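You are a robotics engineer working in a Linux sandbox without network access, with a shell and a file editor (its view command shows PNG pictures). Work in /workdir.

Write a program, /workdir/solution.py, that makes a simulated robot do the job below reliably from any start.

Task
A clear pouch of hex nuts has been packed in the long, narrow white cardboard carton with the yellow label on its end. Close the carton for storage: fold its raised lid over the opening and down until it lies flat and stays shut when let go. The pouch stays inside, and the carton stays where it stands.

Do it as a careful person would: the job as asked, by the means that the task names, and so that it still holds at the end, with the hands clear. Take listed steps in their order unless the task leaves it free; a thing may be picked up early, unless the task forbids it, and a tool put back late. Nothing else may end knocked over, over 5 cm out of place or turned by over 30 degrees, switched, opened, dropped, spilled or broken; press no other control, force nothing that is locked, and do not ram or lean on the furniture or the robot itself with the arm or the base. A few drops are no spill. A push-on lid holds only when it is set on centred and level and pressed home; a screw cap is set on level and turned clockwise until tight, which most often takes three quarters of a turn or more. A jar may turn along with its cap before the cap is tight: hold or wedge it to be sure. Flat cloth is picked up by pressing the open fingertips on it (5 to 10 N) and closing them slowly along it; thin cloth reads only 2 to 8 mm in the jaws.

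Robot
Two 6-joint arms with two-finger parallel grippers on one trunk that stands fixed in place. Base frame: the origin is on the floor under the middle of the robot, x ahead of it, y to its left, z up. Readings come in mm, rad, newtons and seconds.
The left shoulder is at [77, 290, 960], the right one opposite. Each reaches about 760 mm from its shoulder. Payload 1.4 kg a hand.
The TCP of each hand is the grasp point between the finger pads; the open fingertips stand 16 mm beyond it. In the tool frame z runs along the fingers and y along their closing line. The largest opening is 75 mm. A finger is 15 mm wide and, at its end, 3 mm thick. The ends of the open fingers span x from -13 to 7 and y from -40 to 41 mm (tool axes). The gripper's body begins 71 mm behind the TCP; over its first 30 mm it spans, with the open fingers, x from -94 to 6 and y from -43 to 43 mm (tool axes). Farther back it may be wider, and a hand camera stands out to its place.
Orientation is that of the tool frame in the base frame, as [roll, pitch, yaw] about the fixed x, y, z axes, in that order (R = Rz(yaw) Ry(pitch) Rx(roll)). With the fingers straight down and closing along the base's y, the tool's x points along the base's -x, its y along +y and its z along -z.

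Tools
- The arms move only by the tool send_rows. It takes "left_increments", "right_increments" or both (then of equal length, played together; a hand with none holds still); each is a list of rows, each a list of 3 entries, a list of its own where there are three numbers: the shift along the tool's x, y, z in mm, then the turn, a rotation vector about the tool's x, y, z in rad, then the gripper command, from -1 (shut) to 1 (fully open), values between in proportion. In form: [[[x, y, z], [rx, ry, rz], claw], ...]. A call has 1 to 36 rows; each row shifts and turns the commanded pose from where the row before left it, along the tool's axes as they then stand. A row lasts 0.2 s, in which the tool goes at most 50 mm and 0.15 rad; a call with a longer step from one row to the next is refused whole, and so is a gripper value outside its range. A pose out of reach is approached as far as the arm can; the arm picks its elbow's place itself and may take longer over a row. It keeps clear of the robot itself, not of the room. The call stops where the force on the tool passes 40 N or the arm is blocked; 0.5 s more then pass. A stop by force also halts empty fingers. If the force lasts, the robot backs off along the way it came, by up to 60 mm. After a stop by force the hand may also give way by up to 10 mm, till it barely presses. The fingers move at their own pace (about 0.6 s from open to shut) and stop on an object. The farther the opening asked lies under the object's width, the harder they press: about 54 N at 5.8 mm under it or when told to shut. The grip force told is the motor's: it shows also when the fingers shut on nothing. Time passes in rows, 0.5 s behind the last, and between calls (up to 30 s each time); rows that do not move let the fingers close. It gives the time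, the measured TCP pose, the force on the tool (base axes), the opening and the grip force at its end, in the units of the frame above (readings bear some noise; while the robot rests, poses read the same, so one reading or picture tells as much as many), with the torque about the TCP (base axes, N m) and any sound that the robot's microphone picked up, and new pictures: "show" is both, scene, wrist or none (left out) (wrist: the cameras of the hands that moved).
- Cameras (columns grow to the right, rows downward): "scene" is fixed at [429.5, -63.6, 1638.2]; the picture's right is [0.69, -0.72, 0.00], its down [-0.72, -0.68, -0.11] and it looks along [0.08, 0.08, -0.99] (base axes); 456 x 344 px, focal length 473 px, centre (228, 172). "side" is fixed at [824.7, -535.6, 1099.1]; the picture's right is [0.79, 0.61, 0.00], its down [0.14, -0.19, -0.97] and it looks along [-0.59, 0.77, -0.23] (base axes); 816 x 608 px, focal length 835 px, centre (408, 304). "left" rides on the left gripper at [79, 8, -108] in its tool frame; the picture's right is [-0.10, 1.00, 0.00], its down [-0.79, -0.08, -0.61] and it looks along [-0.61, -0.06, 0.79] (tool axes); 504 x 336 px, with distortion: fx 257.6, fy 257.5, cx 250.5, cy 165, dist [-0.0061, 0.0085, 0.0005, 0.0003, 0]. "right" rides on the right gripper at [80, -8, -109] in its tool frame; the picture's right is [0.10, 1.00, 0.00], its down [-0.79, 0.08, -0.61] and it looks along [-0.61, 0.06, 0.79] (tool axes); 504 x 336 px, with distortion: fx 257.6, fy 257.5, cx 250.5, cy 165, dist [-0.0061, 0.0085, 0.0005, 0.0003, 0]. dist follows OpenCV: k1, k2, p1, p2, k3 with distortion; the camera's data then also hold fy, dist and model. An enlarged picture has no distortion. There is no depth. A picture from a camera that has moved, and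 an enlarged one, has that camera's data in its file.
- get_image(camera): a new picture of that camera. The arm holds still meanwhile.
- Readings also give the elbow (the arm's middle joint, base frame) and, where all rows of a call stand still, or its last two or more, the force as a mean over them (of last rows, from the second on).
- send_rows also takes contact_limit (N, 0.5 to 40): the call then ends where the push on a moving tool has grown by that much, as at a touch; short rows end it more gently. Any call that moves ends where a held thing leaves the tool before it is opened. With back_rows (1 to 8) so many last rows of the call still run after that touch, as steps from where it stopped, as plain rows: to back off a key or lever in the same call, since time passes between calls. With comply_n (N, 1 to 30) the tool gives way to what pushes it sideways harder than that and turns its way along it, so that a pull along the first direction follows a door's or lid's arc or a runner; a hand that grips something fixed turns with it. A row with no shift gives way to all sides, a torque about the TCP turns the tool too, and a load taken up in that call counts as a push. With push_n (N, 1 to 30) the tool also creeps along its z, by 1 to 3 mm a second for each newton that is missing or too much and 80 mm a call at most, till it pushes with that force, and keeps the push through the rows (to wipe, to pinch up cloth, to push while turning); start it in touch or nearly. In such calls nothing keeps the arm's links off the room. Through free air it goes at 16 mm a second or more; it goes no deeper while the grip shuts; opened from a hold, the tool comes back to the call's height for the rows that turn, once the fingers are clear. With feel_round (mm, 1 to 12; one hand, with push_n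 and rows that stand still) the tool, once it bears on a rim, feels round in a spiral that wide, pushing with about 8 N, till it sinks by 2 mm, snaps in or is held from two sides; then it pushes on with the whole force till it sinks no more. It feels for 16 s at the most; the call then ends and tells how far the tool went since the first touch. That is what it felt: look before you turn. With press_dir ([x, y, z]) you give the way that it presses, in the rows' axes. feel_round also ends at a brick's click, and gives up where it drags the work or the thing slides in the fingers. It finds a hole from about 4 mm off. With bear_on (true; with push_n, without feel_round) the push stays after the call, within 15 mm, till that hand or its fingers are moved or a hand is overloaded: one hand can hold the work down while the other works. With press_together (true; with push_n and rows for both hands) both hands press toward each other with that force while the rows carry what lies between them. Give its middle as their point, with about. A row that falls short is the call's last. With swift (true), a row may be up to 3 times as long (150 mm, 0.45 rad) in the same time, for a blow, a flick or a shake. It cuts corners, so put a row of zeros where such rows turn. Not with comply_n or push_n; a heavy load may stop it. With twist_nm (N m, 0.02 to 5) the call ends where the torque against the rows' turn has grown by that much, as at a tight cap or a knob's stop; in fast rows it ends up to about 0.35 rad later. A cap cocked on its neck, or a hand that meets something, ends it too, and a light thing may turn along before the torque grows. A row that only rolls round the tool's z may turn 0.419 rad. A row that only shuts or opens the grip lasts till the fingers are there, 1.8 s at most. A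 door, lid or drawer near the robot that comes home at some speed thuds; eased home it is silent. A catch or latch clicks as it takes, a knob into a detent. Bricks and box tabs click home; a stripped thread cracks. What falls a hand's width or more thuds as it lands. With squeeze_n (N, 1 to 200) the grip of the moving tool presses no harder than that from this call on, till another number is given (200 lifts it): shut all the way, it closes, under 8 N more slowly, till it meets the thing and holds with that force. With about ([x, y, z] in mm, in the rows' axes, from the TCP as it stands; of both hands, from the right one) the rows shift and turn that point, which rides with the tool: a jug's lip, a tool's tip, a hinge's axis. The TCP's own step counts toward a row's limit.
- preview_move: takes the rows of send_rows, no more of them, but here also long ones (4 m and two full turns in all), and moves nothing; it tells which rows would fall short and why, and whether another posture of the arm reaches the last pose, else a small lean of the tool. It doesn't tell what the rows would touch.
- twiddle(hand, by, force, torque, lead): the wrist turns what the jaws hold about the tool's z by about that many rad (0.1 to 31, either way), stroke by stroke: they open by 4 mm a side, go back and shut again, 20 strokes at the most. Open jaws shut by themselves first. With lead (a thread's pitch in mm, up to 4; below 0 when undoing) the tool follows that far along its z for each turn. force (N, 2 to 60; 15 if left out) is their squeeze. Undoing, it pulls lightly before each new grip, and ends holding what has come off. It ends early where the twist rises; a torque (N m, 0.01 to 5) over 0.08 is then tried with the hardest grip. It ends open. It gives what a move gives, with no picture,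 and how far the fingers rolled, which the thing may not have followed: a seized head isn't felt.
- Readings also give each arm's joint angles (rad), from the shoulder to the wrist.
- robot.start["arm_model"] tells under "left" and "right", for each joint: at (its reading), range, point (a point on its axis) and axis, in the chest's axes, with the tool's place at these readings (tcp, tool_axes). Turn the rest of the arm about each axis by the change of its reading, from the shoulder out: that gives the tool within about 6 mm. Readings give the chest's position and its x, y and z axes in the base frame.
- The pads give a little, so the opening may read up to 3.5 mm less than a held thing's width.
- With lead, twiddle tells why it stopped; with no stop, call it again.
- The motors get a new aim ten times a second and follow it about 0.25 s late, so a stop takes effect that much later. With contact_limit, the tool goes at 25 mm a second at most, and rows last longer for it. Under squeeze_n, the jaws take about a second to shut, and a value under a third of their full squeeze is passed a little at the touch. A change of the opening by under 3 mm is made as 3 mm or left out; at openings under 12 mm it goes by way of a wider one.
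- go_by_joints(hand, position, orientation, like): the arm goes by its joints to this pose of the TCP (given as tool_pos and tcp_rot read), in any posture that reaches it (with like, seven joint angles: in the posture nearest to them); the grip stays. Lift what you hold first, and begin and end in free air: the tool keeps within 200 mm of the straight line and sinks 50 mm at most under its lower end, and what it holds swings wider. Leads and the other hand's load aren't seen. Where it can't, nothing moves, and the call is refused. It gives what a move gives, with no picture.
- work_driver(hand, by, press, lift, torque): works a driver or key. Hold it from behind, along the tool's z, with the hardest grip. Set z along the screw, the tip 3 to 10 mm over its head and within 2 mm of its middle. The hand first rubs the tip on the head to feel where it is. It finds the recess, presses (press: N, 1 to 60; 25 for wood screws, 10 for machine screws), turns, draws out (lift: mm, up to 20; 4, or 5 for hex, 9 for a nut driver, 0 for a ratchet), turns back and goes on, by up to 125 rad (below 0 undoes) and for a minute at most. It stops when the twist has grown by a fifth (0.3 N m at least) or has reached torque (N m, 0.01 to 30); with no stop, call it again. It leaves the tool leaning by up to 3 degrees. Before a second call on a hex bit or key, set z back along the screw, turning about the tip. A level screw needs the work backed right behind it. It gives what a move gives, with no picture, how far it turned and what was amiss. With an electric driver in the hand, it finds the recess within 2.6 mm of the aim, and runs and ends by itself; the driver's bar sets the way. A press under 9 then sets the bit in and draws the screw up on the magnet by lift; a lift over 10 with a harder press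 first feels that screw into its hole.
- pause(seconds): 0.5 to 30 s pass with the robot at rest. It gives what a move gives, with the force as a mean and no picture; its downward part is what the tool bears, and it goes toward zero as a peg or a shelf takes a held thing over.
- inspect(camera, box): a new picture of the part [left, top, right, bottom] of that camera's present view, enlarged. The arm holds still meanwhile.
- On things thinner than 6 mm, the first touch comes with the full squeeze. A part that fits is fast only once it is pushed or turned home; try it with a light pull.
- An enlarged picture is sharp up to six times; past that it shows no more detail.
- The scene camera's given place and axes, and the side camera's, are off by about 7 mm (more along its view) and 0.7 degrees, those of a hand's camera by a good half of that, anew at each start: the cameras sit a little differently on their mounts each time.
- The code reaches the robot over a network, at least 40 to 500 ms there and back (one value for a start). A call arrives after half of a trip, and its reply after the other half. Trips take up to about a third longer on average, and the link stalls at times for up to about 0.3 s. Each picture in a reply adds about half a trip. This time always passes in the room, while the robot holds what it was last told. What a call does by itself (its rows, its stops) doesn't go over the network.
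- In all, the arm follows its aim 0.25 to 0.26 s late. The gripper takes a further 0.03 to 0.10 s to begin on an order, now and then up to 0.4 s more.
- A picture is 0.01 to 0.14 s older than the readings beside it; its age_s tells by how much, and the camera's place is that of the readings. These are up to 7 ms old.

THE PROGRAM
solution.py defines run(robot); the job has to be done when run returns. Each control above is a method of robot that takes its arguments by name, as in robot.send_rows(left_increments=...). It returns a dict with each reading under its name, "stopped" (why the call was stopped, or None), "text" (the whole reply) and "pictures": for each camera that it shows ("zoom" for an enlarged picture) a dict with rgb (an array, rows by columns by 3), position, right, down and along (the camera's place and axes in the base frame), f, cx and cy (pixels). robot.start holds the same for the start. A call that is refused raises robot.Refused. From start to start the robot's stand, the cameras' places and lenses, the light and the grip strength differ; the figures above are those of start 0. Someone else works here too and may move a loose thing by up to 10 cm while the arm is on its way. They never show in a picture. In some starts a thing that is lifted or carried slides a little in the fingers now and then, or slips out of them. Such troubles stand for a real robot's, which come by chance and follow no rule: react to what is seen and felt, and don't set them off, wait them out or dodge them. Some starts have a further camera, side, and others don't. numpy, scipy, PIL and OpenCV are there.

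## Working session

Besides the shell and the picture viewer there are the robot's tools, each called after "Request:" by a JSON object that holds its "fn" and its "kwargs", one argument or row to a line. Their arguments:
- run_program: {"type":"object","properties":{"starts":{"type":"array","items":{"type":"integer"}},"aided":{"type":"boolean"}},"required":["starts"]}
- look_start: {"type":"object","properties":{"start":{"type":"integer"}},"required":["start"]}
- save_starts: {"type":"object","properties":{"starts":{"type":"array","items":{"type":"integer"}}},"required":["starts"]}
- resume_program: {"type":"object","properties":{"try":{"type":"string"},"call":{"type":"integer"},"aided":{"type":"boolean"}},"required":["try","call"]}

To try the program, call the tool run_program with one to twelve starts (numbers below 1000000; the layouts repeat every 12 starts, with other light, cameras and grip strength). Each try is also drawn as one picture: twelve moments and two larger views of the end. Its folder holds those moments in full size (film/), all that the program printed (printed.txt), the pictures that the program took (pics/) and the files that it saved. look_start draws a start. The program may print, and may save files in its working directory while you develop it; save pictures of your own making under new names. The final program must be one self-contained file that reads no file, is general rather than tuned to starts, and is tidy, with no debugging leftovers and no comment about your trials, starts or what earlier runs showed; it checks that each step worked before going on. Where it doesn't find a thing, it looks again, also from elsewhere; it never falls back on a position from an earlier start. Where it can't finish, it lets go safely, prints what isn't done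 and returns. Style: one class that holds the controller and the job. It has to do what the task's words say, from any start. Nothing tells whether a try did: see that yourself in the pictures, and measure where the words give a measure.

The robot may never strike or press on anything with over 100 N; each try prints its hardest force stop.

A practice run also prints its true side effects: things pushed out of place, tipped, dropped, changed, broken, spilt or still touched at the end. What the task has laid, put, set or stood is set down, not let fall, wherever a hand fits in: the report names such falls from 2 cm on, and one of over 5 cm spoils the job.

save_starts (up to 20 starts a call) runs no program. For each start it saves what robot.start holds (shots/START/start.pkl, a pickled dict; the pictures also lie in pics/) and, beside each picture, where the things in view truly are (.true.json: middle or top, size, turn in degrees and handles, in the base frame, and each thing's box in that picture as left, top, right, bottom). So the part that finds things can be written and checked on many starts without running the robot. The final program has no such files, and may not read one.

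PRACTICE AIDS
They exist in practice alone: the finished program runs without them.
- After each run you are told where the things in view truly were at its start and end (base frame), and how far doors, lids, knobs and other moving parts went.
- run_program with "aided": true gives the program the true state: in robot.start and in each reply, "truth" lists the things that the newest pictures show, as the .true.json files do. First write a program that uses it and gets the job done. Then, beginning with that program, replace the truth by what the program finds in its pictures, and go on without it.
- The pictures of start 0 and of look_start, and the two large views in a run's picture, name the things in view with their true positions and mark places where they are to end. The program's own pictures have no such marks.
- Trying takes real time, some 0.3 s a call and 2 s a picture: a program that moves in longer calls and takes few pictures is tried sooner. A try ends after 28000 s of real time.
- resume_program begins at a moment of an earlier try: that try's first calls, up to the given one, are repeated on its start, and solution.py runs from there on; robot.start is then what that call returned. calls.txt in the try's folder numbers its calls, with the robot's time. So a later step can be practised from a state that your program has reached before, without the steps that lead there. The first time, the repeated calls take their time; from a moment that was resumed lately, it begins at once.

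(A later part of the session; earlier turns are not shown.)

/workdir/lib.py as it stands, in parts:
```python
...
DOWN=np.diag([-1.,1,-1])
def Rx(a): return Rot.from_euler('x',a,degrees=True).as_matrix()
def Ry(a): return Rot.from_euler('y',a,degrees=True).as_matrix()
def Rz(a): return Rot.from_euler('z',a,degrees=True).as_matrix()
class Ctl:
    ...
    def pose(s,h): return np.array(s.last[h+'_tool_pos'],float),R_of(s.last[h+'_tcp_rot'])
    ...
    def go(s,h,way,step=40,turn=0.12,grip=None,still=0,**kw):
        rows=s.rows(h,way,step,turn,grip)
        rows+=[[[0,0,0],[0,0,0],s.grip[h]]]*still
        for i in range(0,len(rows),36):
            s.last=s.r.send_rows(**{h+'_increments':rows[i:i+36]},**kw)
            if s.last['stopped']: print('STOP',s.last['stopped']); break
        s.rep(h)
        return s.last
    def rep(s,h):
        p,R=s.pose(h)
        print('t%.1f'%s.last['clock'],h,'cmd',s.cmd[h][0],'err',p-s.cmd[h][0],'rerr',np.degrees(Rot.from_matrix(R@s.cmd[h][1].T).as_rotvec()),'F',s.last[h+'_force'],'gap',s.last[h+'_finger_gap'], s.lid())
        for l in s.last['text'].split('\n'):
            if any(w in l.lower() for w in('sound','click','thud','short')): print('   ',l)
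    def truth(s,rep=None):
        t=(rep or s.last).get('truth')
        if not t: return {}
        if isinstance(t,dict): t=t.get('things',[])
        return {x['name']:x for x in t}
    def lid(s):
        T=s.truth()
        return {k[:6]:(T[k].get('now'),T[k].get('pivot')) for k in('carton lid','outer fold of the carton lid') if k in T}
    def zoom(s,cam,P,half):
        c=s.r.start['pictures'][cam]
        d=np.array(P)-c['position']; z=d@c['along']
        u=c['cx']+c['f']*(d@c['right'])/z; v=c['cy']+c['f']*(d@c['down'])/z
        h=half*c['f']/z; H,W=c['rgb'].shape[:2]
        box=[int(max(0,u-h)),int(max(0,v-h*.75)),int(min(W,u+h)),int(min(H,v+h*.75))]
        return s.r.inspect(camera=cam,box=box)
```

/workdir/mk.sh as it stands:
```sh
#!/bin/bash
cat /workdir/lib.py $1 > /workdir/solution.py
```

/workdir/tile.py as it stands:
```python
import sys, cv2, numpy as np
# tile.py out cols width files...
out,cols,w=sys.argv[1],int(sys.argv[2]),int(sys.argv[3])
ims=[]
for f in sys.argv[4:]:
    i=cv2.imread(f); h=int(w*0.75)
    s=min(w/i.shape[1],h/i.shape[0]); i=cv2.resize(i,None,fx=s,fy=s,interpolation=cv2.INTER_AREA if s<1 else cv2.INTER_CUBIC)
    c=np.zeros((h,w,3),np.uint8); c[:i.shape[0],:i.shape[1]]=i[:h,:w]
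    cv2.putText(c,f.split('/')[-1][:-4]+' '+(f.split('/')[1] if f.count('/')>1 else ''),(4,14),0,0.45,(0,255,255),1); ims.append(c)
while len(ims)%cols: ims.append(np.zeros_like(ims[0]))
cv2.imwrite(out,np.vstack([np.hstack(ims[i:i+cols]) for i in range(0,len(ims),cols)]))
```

Request:
{"fn": "run_program", "kwargs": {
  "starts": [14],
  "aided": true
}}

```text
start 14: the program ran to its end; ended at 35 s after 23 calls; force stops 0; side effects: none; picture: runs/003_start14/film.png
truly, at the start (base frame, mm): carton lid middle [591.0, 45.0, 844.0], turned to 110.0 degrees (shut 0.0, open 240.0); green tie wire middle [505.0, 121.0, 758.0]; gun lever middle [504.0, 173.0, 753.0], turned to -0.0 degrees (shut 0.0, open 20.0); red marked die middle [491.0, -187.0, 757.0], turned -90.0 degrees; orange marked die middle [491.0, -223.0, 757.0], turned -90.0 degrees; outer fold of the carton lid middle [589.0, 51.0, 891.0], turned to 0.7 degrees (shut -58.0, open 150.0); wire hook middle [529.0, 213.0, 751.0], turned -56.0 degrees; termination gun middle [522.0, 177.0, 753.0], turned -90.0 degrees; yellow marked die middle [490.0, -298.0, 757.0], turned -90.0 degrees; crimp tool handle middle [539.0, -167.0, 759.0], turned to -0.0 degrees (shut 0.0, open 13.0); crimp tool case middle [527.0, -256.0, 755.0], turned -90.0 degrees; locator die middle [482.0, -337.0, 757.0], turned -90.0 degrees; clamp screw middle [547.0, 301.0, 756.0], turned to -0.0 degrees (shut 0.0, open 360.0); red jumper wire middle [531.0, -39.0, 745.0]; crimp gauge middle [566.0, -190.0, 753.0], turned -84.0 degrees; crimp tool middle [572.0, -255.0, 759.0], turned -90.0 degrees
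truly, at the end (base frame, mm): carton lid middle [590.0, -7.0, 808.0], turned to -0.0 degrees (shut 0.0, open 240.0); outer fold of the carton lid middle [589.0, -54.0, 800.0], turned to -9.5 degrees (shut -58.0, open 150.0); phone carton middle [592.0, -21.0, 775.0], turned -90.0 degrees; red jumper wire middle [531.0, -39.0, 745.0]; crimp tool handle middle [539.0, -167.0, 759.0], turned to -0.0 degrees (shut 0.0, open 13.0); green tie wire middle [505.0, 121.0, 758.0]; crimp gauge middle [566.0, -190.0, 753.0], turned -84.0 degrees; first case latch middle [767.0, -139.0, 900.0], turned to 84.0 degrees (shut 0.0, open 110.0); red marked die middle [491.0, -187.0, 757.0], turned -90.0 degrees; termination gun middle [522.0, 177.0, 753.0], turned -90.0 degrees; medium fluted flat-tip screwdriver middle [828.0, -45.0, 782.0], turned -9.0 degrees; medium fluted flat-tip screwdriver middle [838.0, -51.0, 794.0], turned 5.0 degrees; bit box middle [774.0, 102.0, 781.0], turned -86.0 degrees; gun lever middle [504.0, 173.0, 753.0], turned to -0.0 degrees (shut 0.0, open 20.0); medium yellow-ringed flat-tip screwdriver middle [856.0, -34.0, 790.0], turned 0.0 degrees; gun lever middle [643.0, 184.0, 753.0], turned to -0.0 degrees (shut 0.0, open 20.0)
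truly, parts that move: carton lid turns from 0 (shut) to 240 (open) degrees: 110 at the start, -0 to 110 on the way, -0 at the end; gun lever turns from 0 (shut) to 20 (open) degrees: -0 at the start, -0 to -0 on the way, -0 at the end; outer fold of the carton lid turns from -58 (shut) to 150 (open) degrees: 0.7 at the start, -9.5 to 0.8 on the way, -9.5 at the end; crimp tool handle turns from 0 (shut) to 13 (open) degrees: -0 at the start, -0 to -0 on the way, -0 at the end; clamp screw turns from 0 (shut) to 360 (open) degrees: -0 at the start, -0 to -0 on the way, -0 at the end; gun lever turns from 0 (shut) to 20 (open) degrees: -0 at the start, -0 to -0 on the way, -0 at the end; gun lever turns from 0 (shut) to 20 (open) degrees: -0 at the start, -0 to -0 on the way, -0 at the end; clamp pad slides from 12 (shut) to -36 (open) mm: -0 at the start, -0 to -0 on the way, -0 at the end
t2.2 left cmd [321.6 179.6 984.7] err [-0.1 -0.8  0.6] rerr [0.1 0.2 0.2] F [1.9, 0.5, 3.5] gap 0.0 {'carton': (110.0, [590.0, 31.0, 808.0]), 'outer ': (0.7, [590.0, 58.0, 881.0])}
t5.6 left cmd [578.4  85.8 861. ] err [-1.6  1.5  1.5] rerr [ 0.1  0.2 -0. ] F [-8.6, 4.2, 0.9] gap 0.0 {'carton': (110.0, [590.0, 31.0, 808.0]), 'outer ': (0.7, [590.0, 58.0, 881.0])}
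t8.0 left cmd [578.4  40.7 879.2] err [0.2 0.5 4.3] rerr [-0.3 -0.6 -0.1] F [-5.5, 3.1, -0.7] gap 0.0 {'carton': (90.0, [590.0, 31.0, 808.0]), 'outer ': (0.7, [590.0, 31.0, 885.0])}
t10.3 left cmd [578.4   9.3 872.4] err [-0.5  0.8  4.4] rerr [-0.3 -0.5 -0.2] F [-5.8, 3.6, -0.4] gap 0.0 {'carton': (62.0, [590.0, 31.0, 808.0]), 'outer ': (0.8, [590.0, -5.0, 876.0])}
t12.6 left cmd [578.4 -14.5 850.8] err [-0.9  1.4  3.5] rerr [-0.   0.1 -0.3] F [-5.2, 3.2, 0.9] gap 0.0 {'carton': (6.6, [590.0, 31.0, 808.0]), 'outer ': (0.8, [590.0, -46.0, 817.0])}
t15.0 left cmd [578.4 -22.8 830.9] err [0. 1. 7.] rerr [-0.2 -0.3 -0.2] F [-5.8, 4.0, 1.7] gap 0.0 {'carton': (6.6, [590.0, 31.0, 808.0]), 'outer ': (0.8, [590.0, -46.0, 817.0])}
t17.2 left cmd [578.4 -24.3 820.2] err [ 2.5 -0.7 10.9] rerr [-0.6 -0.8 -0.3] F [-2.4, 1.4, 1.6] gap 0.0 {'carton': (-0.0, [590.0, 31.0, 808.0]), 'outer ': (-9.5, [590.0, -46.0, 808.0])}
    heard: thud
t19.6 left cmd [578.4 -24.3 812.2] err [ 5.1 -2.4 18.3] rerr [-1.  -1.6 -0.3] F [-2.0, 1.3, 3.1] gap 0.0 {'carton': (-0.0, [591.0, 31.0, 808.0]), 'outer ': (-9.5, [591.0, -46.0, 808.0])}
t22.7 left cmd [578.4 -24.3 917.2] err [ -1.4   0.5 -14.2] rerr [ 0.5  0.8 -0.3] F [-0.7, -0.1, -2.2] gap 0.0 {'carton': (-0.0, [590.0, 32.0, 808.0]), 'outer ': (-9.5, [590.0, -46.0, 808.0])}
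{'carton': (-0.0, [590.0, 32.0, 808.0]), 'outer ': (-9.5, [590.0, -46.0, 808.0])}
{'carton': (-0.0, [590.0, 32.0, 808.0]), 'outer ': (-9.5, [590.0, -46.0, 808.0])}
{'carton': (-0.0, [590.0, 32.0, 808.0]), 'outer ': (-9.5, [590.0, -46.0, 808.0])}
```

```bash
cd /workdir; ls runs/003_start14/pics | grep png | tr '\n' ' '; python3 tile.py tmp/t.png 3 600 runs/003_start14/pics/*zoom.png runs/003_start14/pics/023_scene.png
```

```text
000_left.png 000_right.png 000_scene.png 000_side.png 002_left.png 002_scene.png 003_zoom.png 004_scene.png 005_zoom.png 006_scene.png 007_zoom.png 008_scene.png 009_zoom.png 010_scene.png 011_zoom.png 012_scene.png 013_zoom.png 014_scene.png 015_zoom.png 016_scene.png 017_zoom.png 019_scene.png 021_scene.png 023_scene.png 
```

View /workdir/tmp/t.png

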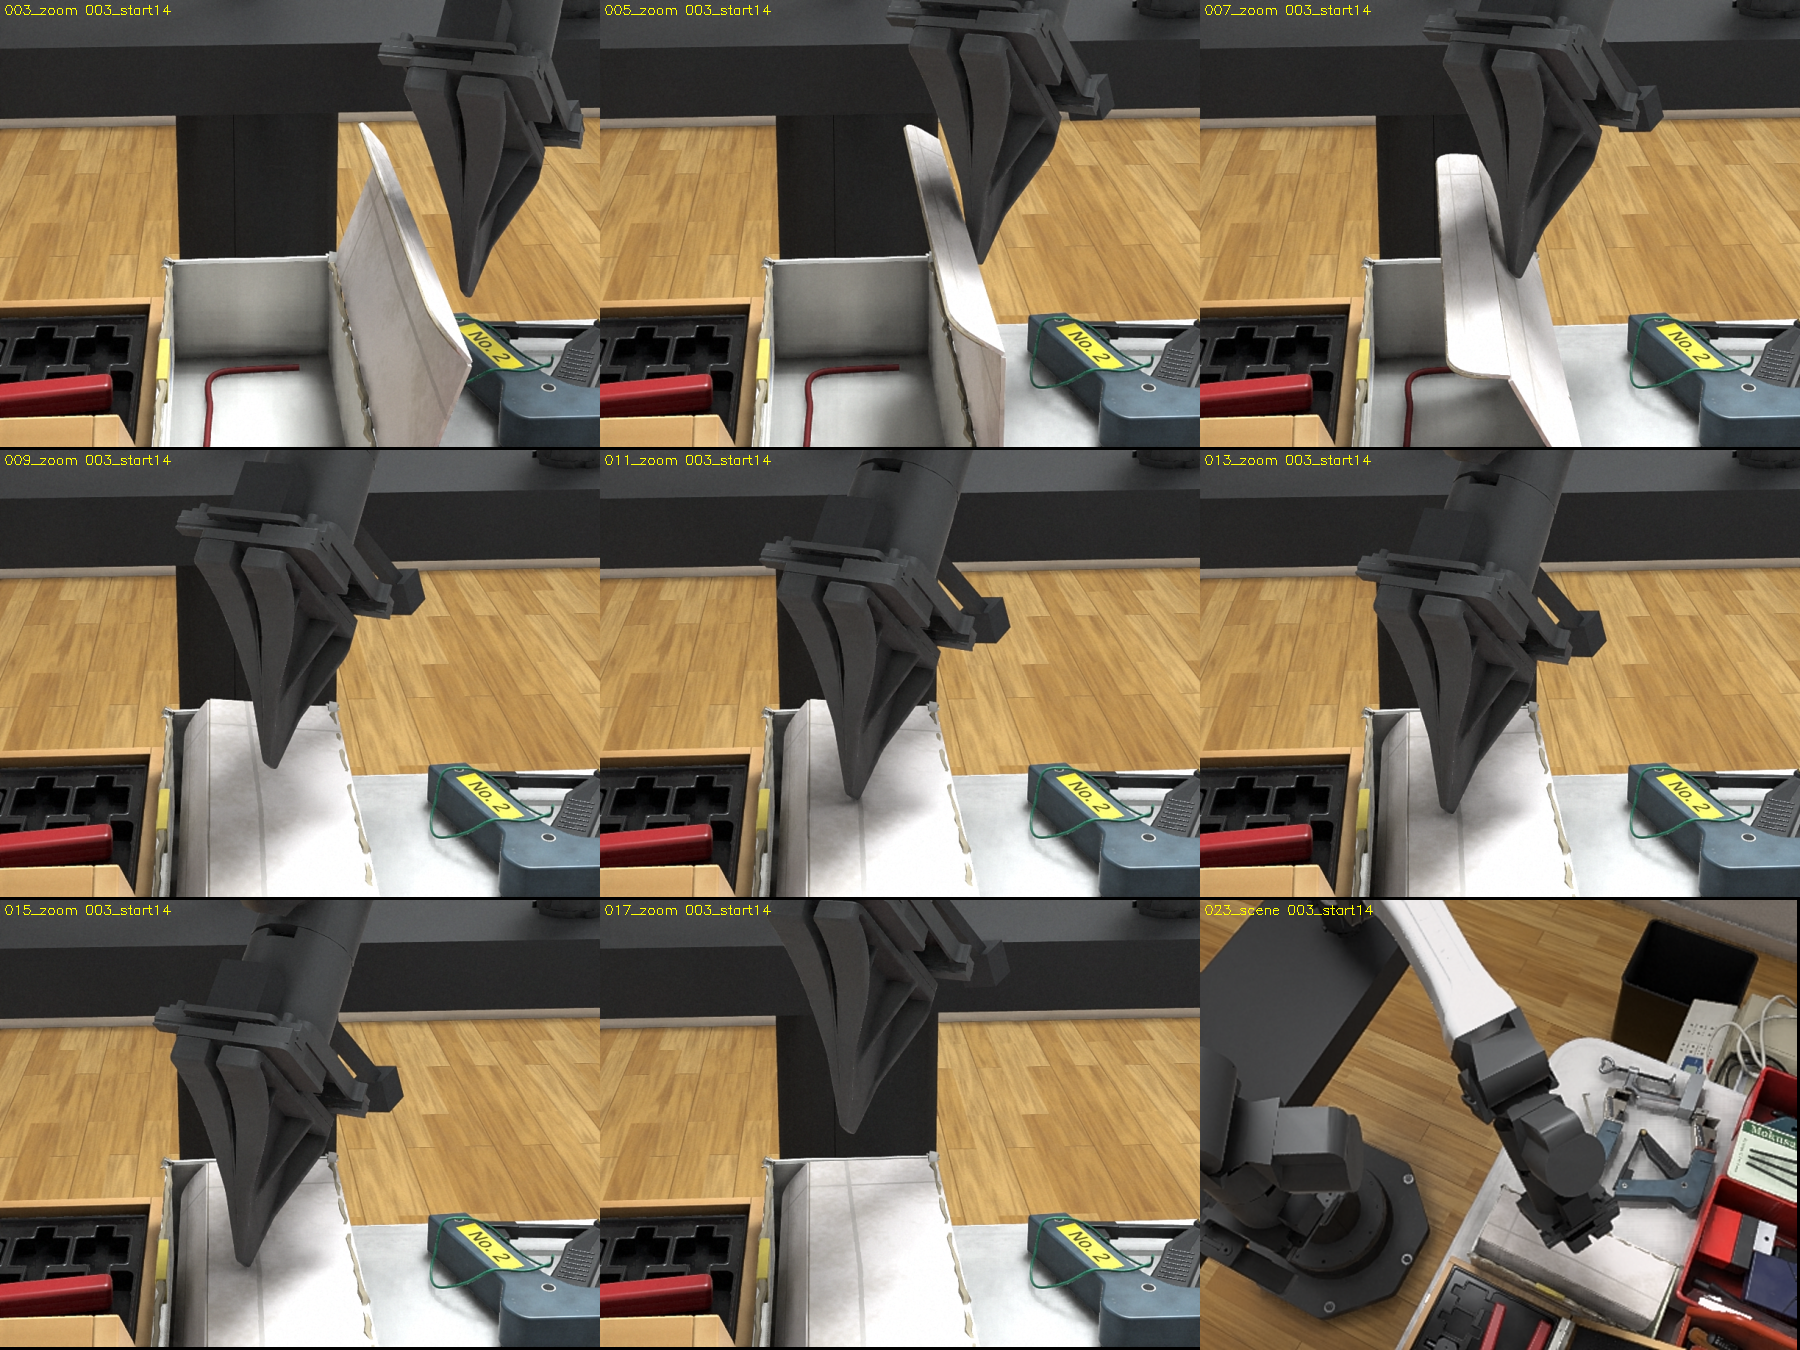

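```bash
cd /workdir; cat > tmp/e3.py <<'E'
def run(robot):
    c=Ctl(robot)
    T=c.truth(); piv=np.array(T['carton lid']['pivot']); fp=np.array(T['outer fold of the carton lid']['pivot'])
    R=DOWN@Ry(-50)
    p0=c.cmd['left'][0]
    c.go('left',[(p0+[30,20,0],R)])
    P=fp+[-60,-6,0]
    c.go('left',[(P+[-60,0,100],R),(P+[0,0,70],R),(P,R)],step=25,show='both')
    c.zoom('side',piv+[0,-30,40],150)
    c.go('left',[(P,R)],grip=-1,still=8,squeeze_n=20,show='both')
    c.zoom('side',piv+[0,-30,40],150)
    c.go('left',[(P,R)],grip=1,still=8,show='both')
    c.zoom('side',piv+[0,-30,40],150)
    c.go('left',[(P+[0,0,70],R)],show='scene')
    robot.pause(seconds=5)
    c.last=robot.get_image(camera='scene'); print(c.lid())
E
./mk.sh tmp/e3.py
```

```text
(no output)
```

Request:
{"fn": "run_program", "kwargs": {
  "starts": [14],
  "aided": true
}}

```text
start 14: the program ran to its end; ended at 23 s after 10 calls; force stops 0; side effects: none; picture: runs/004_start14/film.png
truly, at the start (base frame, mm): carton lid middle [591.0, 45.0, 844.0], turned to 110.0 degrees (shut 0.0, open 240.0); green tie wire middle [505.0, 121.0, 758.0]; gun lever middle [504.0, 173.0, 753.0], turned to -0.0 degrees (shut 0.0, open 20.0); red marked die middle [491.0, -187.0, 757.0], turned -90.0 degrees; orange marked die middle [491.0, -223.0, 757.0], turned -90.0 degrees; outer fold of the carton lid middle [589.0, 51.0, 891.0], turned to 0.7 degrees (shut -58.0, open 150.0); wire hook middle [529.0, 213.0, 751.0], turned -56.0 degrees; termination gun middle [522.0, 177.0, 753.0], turned -90.0 degrees; yellow marked die middle [490.0, -298.0, 757.0], turned -90.0 degrees; crimp tool handle middle [539.0, -167.0, 759.0], turned to -0.0 degrees (shut 0.0, open 13.0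); crimp tool case middle [527.0, -256.0, 755.0], turned -90.0 degrees; locator die middle [482.0, -337.0, 757.0], turned -90.0 degrees; clamp screw middle [547.0, 301.0, 756.0], turned to -0.0 degrees (shut 0.0, open 360.0); red jumper wire middle [531.0, -39.0, 745.0]; crimp gauge middle [566.0, -190.0, 753.0], turned -84.0 degrees; crimp tool middle [572.0, -255.0, 759.0], turned -90.0 degrees
truly, at the end (base frame, mm): carton lid middle [592.0, 49.0, 846.0], turned to 84.6 degrees (shut 0.0, open 240.0); outer fold of the carton lid middle [590.0, 45.0, 897.0], turned to -58.4 degrees (shut -58.0, open 150.0); phone carton middle [593.0, 1.0, 775.0], turned -91.0 degrees; green tie wire middle [505.0, 121.0, 758.0]; red jumper wire middle [531.0, -2.0, 745.0]; termination gun middle [522.0, 177.0, 753.0], turned -90.0 degrees; gun lever middle [504.0, 173.0, 753.0], turned to -0.0 degrees (shut 0.0, open 20.0); bag of nuts middle [645.0, 9.0, 750.0], turned -97.0 degrees; wire hook middle [529.0, 213.0, 751.0], turned -56.0 degrees; gun lever middle [643.0, 184.0, 753.0], turned to -0.0 degrees (shut 0.0, open 20.0); termination gun middle [662.0, 188.0, 753.0], turned -90.0 degrees; crimp tool handle middle [539.0, -167.0, 759.0], turned to -0.0 degrees (shut 0.0, open 13.0); bit box middle [774.0, 102.0, 781.0], turned -86.0 degrees; red marked die middle [491.0, -187.0, 757.0], turned -90.0 degrees; crimp gauge middle [566.0, -190.0, 753.0], turned -84.0 degrees; first case latch middle [767.0, -139.0, 900.0], turned to 84.0 degrees (shut 0.0, open 110.0)
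truly, parts that move: carton lid turns from 0 (shut) to 240 (open) degrees: 110 at the start, 84.6 to 110 on the way, 84.6 at the end; gun lever turns from 0 (shut) to 20 (open) degrees: -0 at the start, -0 to -0 on the way, -0 at the end; outer fold of the carton lid turns from -58 (shut) to 150 (open) degrees: 0.7 at the start, -58.5 to 0.7 on the way, -58.4 at the end; crimp tool handle turns from 0 (shut) to 13 (open) degrees: -0 at the start, -0 to -0 on the way, -0 at the end; clamp screw turns from 0 (shut) to 360 (open) degrees: -0 at the start, -0 to -0 on the way, -0 at the end; gun lever turns from 0 (shut) to 20 (open) degrees: -0 at the start, -0 to -0 on the way, -0 at the end; gun lever turns from 0 (shut) to 20 (open) degrees: -0 at the start, -0 to -0 on the way, -0 at the end; first case latch turns from 0 (shut) to 110 (open) degrees: 84 at the start, 84 to 84 on the way, 84 at the end
t2.2 left cmd [321.6 179.6 984.7] err [ 0.  -1.2  0. ] rerr [-0.1  0.6  0. ] F [2.7, 0.0, 2.3] gap 74.9 {'carton': (110.0, [590.0, 31.0, 808.0]), 'outer ': (0.7, [590.0, 58.0, 881.0])}
t5.6 left cmd [530.  52. 881.] err [ 0.8 -2.3  7.1] rerr [-0.1 -0.4  0.3] F [-1.4, 0.5, 2.1] gap 74.9 {'carton': (110.0, [590.0, 31.0, 808.0]), 'outer ': (0.7, [590.0, 58.0, 881.0])}
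t12.8 left cmd [530.  52. 881.] err [ 2.7 -5.5  8.3] rerr [-0.8 -1.1 -0.1] F [1.8, -2.2, 1.8] gap 2.2 {'carton': (84.6, [592.0, 53.0, 808.0]), 'outer ': (-58.5, [592.0, 46.0, 885.0])}
    heard: thud
t16.0 left cmd [530.  52. 881.] err [ 1.1 -4.3  5.8] rerr [-0.6 -0.8 -0.2] F [1.3, -1.9, 1.8] gap 74.9 {'carton': (84.6, [592.0, 53.0, 808.0]), 'outer ': (-58.4, [592.0, 46.0, 885.0])}
t17.3 left cmd [530.  52. 951.] err [-0.8 -2.1 -7.7] rerr [ 0.1  0.3 -0. ] F [-0.3, 0.7, -2.2] gap 74.9 {'carton': (84.6, [592.0, 53.0, 808.0]), 'outer ': (-58.4, [592.0, 46.0, 885.0])}
{'carton': (84.6, [592.0, 53.0, 808.0]), 'outer ': (-58.4, [592.0, 46.0, 885.0])}
```

```bash
cd /workdir; python3 tile.py tmp/t.png 3 600 runs/004_start14/pics/*zoom.png runs/004_start14/pics/00[246]_left.png
```

```text
(no output)
```

View /workdir/tmp/t.png

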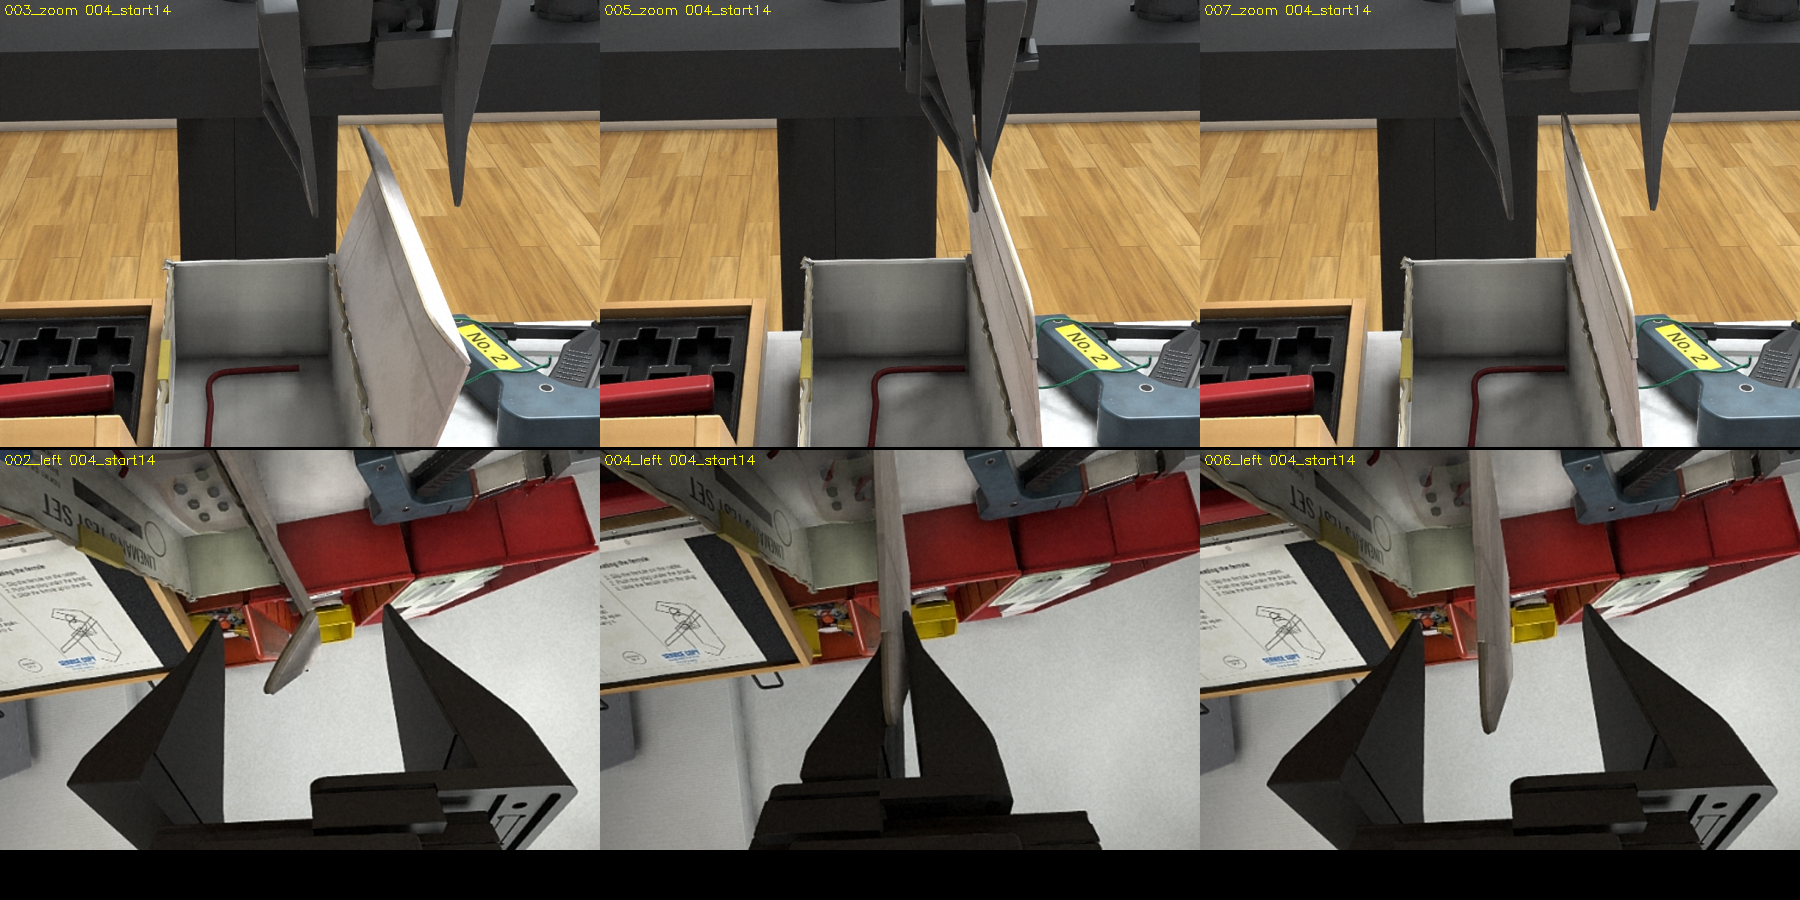

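```bash
cd /workdir; cat > tmp/e4.py <<'E'
TIP=np.array([5,0,16.])
def run(robot):
    c=Ctl(robot)
    T=c.truth(); piv=np.array(T['carton lid']['pivot'])
    R=Rz(-30)@DOWN@Ry(-45)
    def at(ang,r,off=3,dx=0):
        a=np.radians(ang)
        tip=piv+np.array([dx,-r*np.cos(a)+off*np.sin(a),r*np.sin(a)+off*np.cos(a)])
        return (tip-R@TIP,R)
    p0,R0=c.cmd['left']
    c.go('left',[(p0+[0,60,20],R0)])
    c.go('left',[(at(125,65)[0]+[-30,20,90],R),at(125,65)],step=25,show='both',grip=-1)
    prev=125
    for a in(70,55,40,10):
        c.go('left',[at(b,62) for b in np.linspace(prev,a,8)[1:]],show='scene'); prev=a
    c.go('left',[at(0,62,120)],step=10,show='scene')
    c.r.inspect(camera='side',box=[250,350,594,608])
    c.go('left',[at(0,62,20)],step=10)
    c.go('left',[at(0,62,-8)],step=2,show='scene')
    c.go('left',[at(0,62,120)],step=10,show='scene')
    c.r.inspect(camera='side',box=[250,350,594,608])
    c.go('left',[(piv+[-230,60,150],DOWN@Ry(-30))],step=30,show='both')
    c.r.inspect(camera='scene',box=[200,170,430,344])
E
./mk.sh tmp/e4.py
```

```text
(no output)
```

Request:
{"fn": "resume_program", "kwargs": {
  "try": "runs/004_start14",
  "call": 10,
  "aided": true
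}}

```text
start 14: the program ran to its end; ended at 51 s after 14 calls; force stops 0; side effects: none; picture: runs/005_start14/film.png
truly, at the start (base frame, mm): carton lid middle [591.0, 45.0, 844.0], turned to 110.0 degrees (shut 0.0, open 240.0); green tie wire middle [505.0, 121.0, 758.0]; gun lever middle [504.0, 173.0, 753.0], turned to -0.0 degrees (shut 0.0, open 20.0); red marked die middle [491.0, -187.0, 757.0], turned -90.0 degrees; orange marked die middle [491.0, -223.0, 757.0], turned -90.0 degrees; outer fold of the carton lid middle [589.0, 51.0, 891.0], turned to 0.7 degrees (shut -58.0, open 150.0); wire hook middle [529.0, 213.0, 751.0], turned -56.0 degrees; termination gun middle [522.0, 177.0, 753.0], turned -90.0 degrees; yellow marked die middle [490.0, -298.0, 757.0], turned -90.0 degrees; crimp tool handle middle [539.0, -167.0, 759.0], turned to -0.0 degrees (shut 0.0, open 13.0); crimp tool case middle [527.0, -256.0, 755.0], turned -90.0 degrees; locator die middle [482.0, -337.0, 757.0], turned -90.0 degrees; clamp screw middle [547.0, 301.0, 756.0], turned to -0.0 degrees (shut 0.0, open 360.0); red jumper wire middle [531.0, -39.0, 745.0]; crimp gauge middle [566.0, -190.0, 753.0], turned -84.0 degrees; crimp tool middle [572.0, -255.0, 759.0], turned -90.0 degrees
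truly, at the end (base frame, mm): carton lid middle [591.0, 15.0, 808.0], turned to 0.1 degrees (shut 0.0, open 240.0); green tie wire middle [505.0, 121.0, 758.0]; gun lever middle [504.0, 173.0, 753.0], turned to -0.0 degrees (shut 0.0, open 20.0); termination gun middle [522.0, 177.0, 753.0], turned -90.0 degrees; wire hook middle [529.0, 213.0, 751.0], turned -56.0 degrees; red jumper wire middle [531.0, -1.0, 745.0]; outer fold of the carton lid middle [589.0, -36.0, 809.0], turned to -58.5 degrees (shut -58.0, open 150.0); red marked die middle [491.0, -187.0, 757.0], turned -90.0 degrees; orange marked die middle [491.0, -223.0, 757.0], turned -90.0 degrees; phone carton middle [593.0, 1.0, 775.0], turned -91.0 degrees; clamp screw middle [547.0, 301.0, 756.0], turned to -0.0 degrees (shut 0.0, open 360.0); yellow marked die middle [490.0, -298.0, 757.0], turned -90.0 degrees; crimp tool handle middle [539.0, -167.0, 759.0], turned to -0.0 degrees (shut 0.0, open 13.0); gun lever middle [643.0, 184.0, 753.0], turned to -0.0 degrees (shut 0.0, open 20.0); crimp tool case middle [527.0, -256.0, 755.0], turned -90.0 degrees; locator die middle [482.0, -337.0, 757.0], turned -90.0 degrees
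truly, parts that move: carton lid turns from 0 (shut) to 240 (open) degrees: 110 at the start, 0.1 to 110 on the way, 0.1 at the end; gun lever turns from 0 (shut) to 20 (open) degrees: -0 at the start, -0 to -0 on the way, -0 at the end; outer fold of the carton lid turns from -58 (shut) to 150 (open) degrees: 0.7 at the start, -58.5 to 0.7 on the way, -58.5 at the end; crimp tool handle turns from 0 (shut) to 13 (open) degrees: -0 at the start, -0 to -0 on the way, -0 at the end; clamp screw turns from 0 (shut) to 360 (open) degrees: -0 at the start, -0 to -0 on the way, -0 at the end; gun lever turns from 0 (shut) to 20 (open) degrees: -0 at the start, -0 to -0 on the way, -0 at the end; gun lever turns from 0 (shut) to 20 (open) degrees: -0 at the start, -0 to -0 on the way, -0 at the end; first case latch turns from 0 (shut) to 110 (open) degrees: 84 at the start, 84 to 84 on the way, 84 at the end
t24.3 left cmd [529.6 109.9 963.8] err [1.  1.1 3.9] rerr [0.1 0.1 0.3] F [5.2, -2.8, 1.1] gap 74.9 {'carton': (84.6, [592.0, 53.0, 808.0]), 'outer ': (-58.4, [592.0, 46.0, 885.0])}
t26.9 left cmd [585.3  96.6 874.4] err [ 0.1  3.4 11. ] rerr [-0.  -0.3  0.3] F [1.7, 0.8, 1.0] gap 39.2 {'carton': (84.6, [592.0, 53.0, 808.0]), 'outer ': (-58.4, [592.0, 46.0, 885.0])}
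t29.3 left cmd [585.3  38.5 882.1] err [ 1.5  2.  11.9] rerr [-0.3 -0.7 -0. ] F [-7.6, 3.5, -0.5] gap 0.0 {'carton': (70.4, [592.0, 53.0, 808.0]), 'outer ': (-58.2, [591.0, 27.0, 881.0])}
t31.4 left cmd [585.3  23.8 875.4] err [-0.1  3.1 11.3] rerr [-0.2 -0.3 -0.3] F [-4.7, 2.4, 0.5] gap 0.0 {'carton': (62.5, [592.0, 53.0, 808.0]), 'outer ': (-58.2, [591.0, 17.0, 877.0])}
t33.5 left cmd [585.3  11.3 865. ] err [-0.4  3.8 10.6] rerr [-0.1 -0.  -0.2] F [-3.5, 2.4, 0.5] gap 0.0 {'carton': (47.8, [592.0, 53.0, 808.0]), 'outer ': (-58.2, [591.0, 1.0, 865.0])}
t35.7 left cmd [585.3  -3.6 836.6] err [ 1.2  1.9 14.1] rerr [-0.4 -0.5 -0.2] F [-9.0, 5.1, 0.7] gap 0.0 {'carton': (0.1, [592.0, 53.0, 808.0]), 'outer ': (-58.5, [591.0, -25.0, 808.0])}
    heard: thud
t38.6 left cmd [585.3  -5.1 942.8] err [ 0.6  2.4 -2.8] rerr [ 0.1  0.5 -0.4] F [-0.3, 0.2, -2.2] gap 0.0 {'carton': (0.1, [592.0, 53.0, 808.0]), 'outer ': (-58.5, [591.0, -25.0, 808.0])}
t41.5 left cmd [585.3  -5.1 842.8] err [ 2.3  1.2 16.6] rerr [-0.5 -0.7 -0.2] F [0.5, -0.7, 1.9] gap 0.0 {'carton': (0.1, [592.0, 53.0, 808.0]), 'outer ': (-58.5, [591.0, -25.0, 808.0])}
t45.0 left cmd [585.3  -5.1 814.8] err [ 3.1  0.5 16.7] rerr [-0.6 -0.7 -0.3] F [-0.6, 0.2, 0.9] gap 0.0 {'carton': (0.1, [592.0, 53.0, 808.0]), 'outer ': (-58.5, [591.0, -25.0, 808.0])}
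t48.3 left cmd [585.3  -5.1 942.8] err [1.4 2.3 0.7] rerr [ 0.   0.3 -0.3] F [3.6, -2.3, -0.8] gap 0.0 {'carton': (0.1, [591.0, 53.0, 808.0]), 'outer ': (-58.5, [590.0, -24.0, 808.0])}
t51.1 left cmd [362. 113. 958.] err [ 2.1 -1.1  6.5] rerr [-0.2  0.  -0.4] F [6.4, -3.8, 1.5] gap 0.0 {'carton': (0.1, [591.0, 53.0, 808.0]), 'outer ': (-58.5, [590.0, -24.0, 808.0])}
```

```bash
cd /workdir; ls runs/005_start14/pics | grep png | tr '\n' ' '; python3 tile.py tmp/t.png 2 700 runs/005_start14/pics/*zoom.png $(ls runs/005_start14/pics/*_left.png | tail -1)
```

```text
014_scene.png 016_left.png 016_scene.png 017_scene.png 018_scene.png 019_scene.png 020_scene.png 021_scene.png 022_zoom.png 024_scene.png 025_scene.png 026_zoom.png 027_left.png 027_scene.png 028_zoom.png 
```

View /workdir/tmp/t.png

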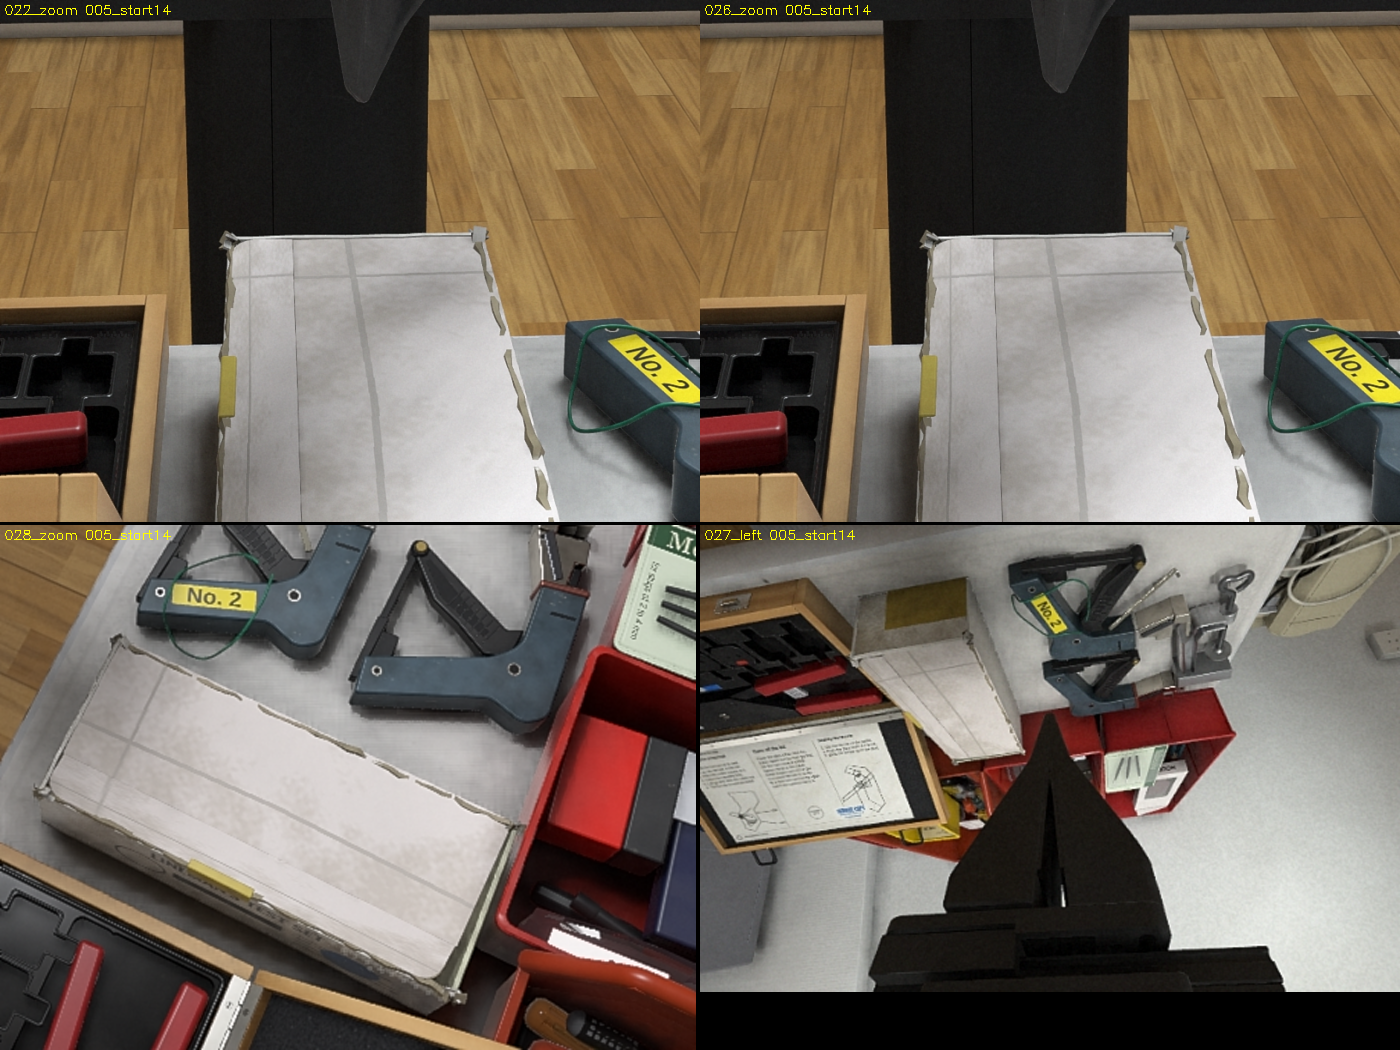

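```bash
cd /workdir; cat > tmp/e5.py <<'E'
TIP=np.array([5,0,16.])
def run(robot):
    c=Ctl(robot); log=[]
    def keep(tag):
        log.append((tag,{k:v for k,v in c.last.items() if k!='arm_model'})); pickle.dump(log,open('log.pkl','wb'))
    keep('start')
    T=c.truth(); piv=np.array(T['carton lid']['pivot'])
    def settle(p,R,n=3,grip=None):
        for i in range(n):
            q,Q=c.pose('left'); e=p-q; re=Rot.from_matrix(R@Q.T).as_rotvec()
            if np.linalg.norm(e)<1.5 and np.linalg.norm(re)<.01: break
            a,A=c.cmd['left']; c.go('left',[(a+e*.8,Rot.from_rotvec(re*.8).as_matrix()@A)],still=1)
        q,Q=c.pose('left'); print('   settled',q-p,np.degrees(Rot.from_matrix(Q@R.T).as_rotvec()))
    def look(tag,show='both'):
        c.last=robot.send_rows(left_increments=[[[0,0,0],[0,0,0],c.grip['left']]],show=show); keep(tag); print(tag,c.lid())
    c.go('right',[([290,-330,1000],Rz(-10)@DOWN@Ry(-10))])
    c.go('left',[([290,300,1000],DOWN@Ry(-10))])
    look('park')
    def P(u,r,tilt,al=100):
        Q=Rx(90-al); return piv+Q@np.array([u,0,r]),Q@DOWN@Ry(-tilt)
    c.go('left',[P(-230,150,15,95)]); look('A','wrist')
    c.go('left',[P(-175,75,40)]); settle(*P(-175,75,40)); look('B','wrist')
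    c.go('left',[P(-60,75,40)],step=15); settle(*P(-60,75,40)); look('C')
    rows=[[[0,0,0],[0,0,0],-1+2*g/75] for g in (60,45,35,28,24,20,16,12,8,4.5,4.5,4.5)]
    c.last=robot.send_rows(left_increments=rows,show='both'); c.rep('left'); keep('pinched')
    c.go('left',[c.cmd['left']],grip=1,still=4); look('C2')
    c.go('left',[P(-175,75,40)],step=20); look('B2','wrist')
    R=Rz(-30)@DOWN@Ry(-45)
    def at(ang,r,off=3,dx=-40):
        a=np.radians(ang)
        tip=piv+np.array([dx,-r*np.cos(a)+off*np.sin(a),r*np.sin(a)+off*np.cos(a)])
        return (tip-R@TIP,R)
    c.go('left',[at(130,70,dx=-175)],grip=-1,still=2)
    c.go('left',[at(130,70)],step=20)
    c.go('left',[at(b,65) for b in np.linspace(130,20,23)[1:]],show='scene')
    c.go('left',[at(0,65,20)],step=3)
    c.go('left',[at(0,65,-8)],step=2,show='scene')
    c.go('left',[at(0,65,90)],step=15)
    c.go('left',[P(-175,75,40)],grip=1); look('B3','wrist')
    c.go('left',[P(-230,150,15,95)]); look('A3','wrist')
    c.go('left',[([290,300,1000],DOWN@Ry(-10))]); look('park3')
E
./mk.sh tmp/e5.py
```

```text
(no output)
```

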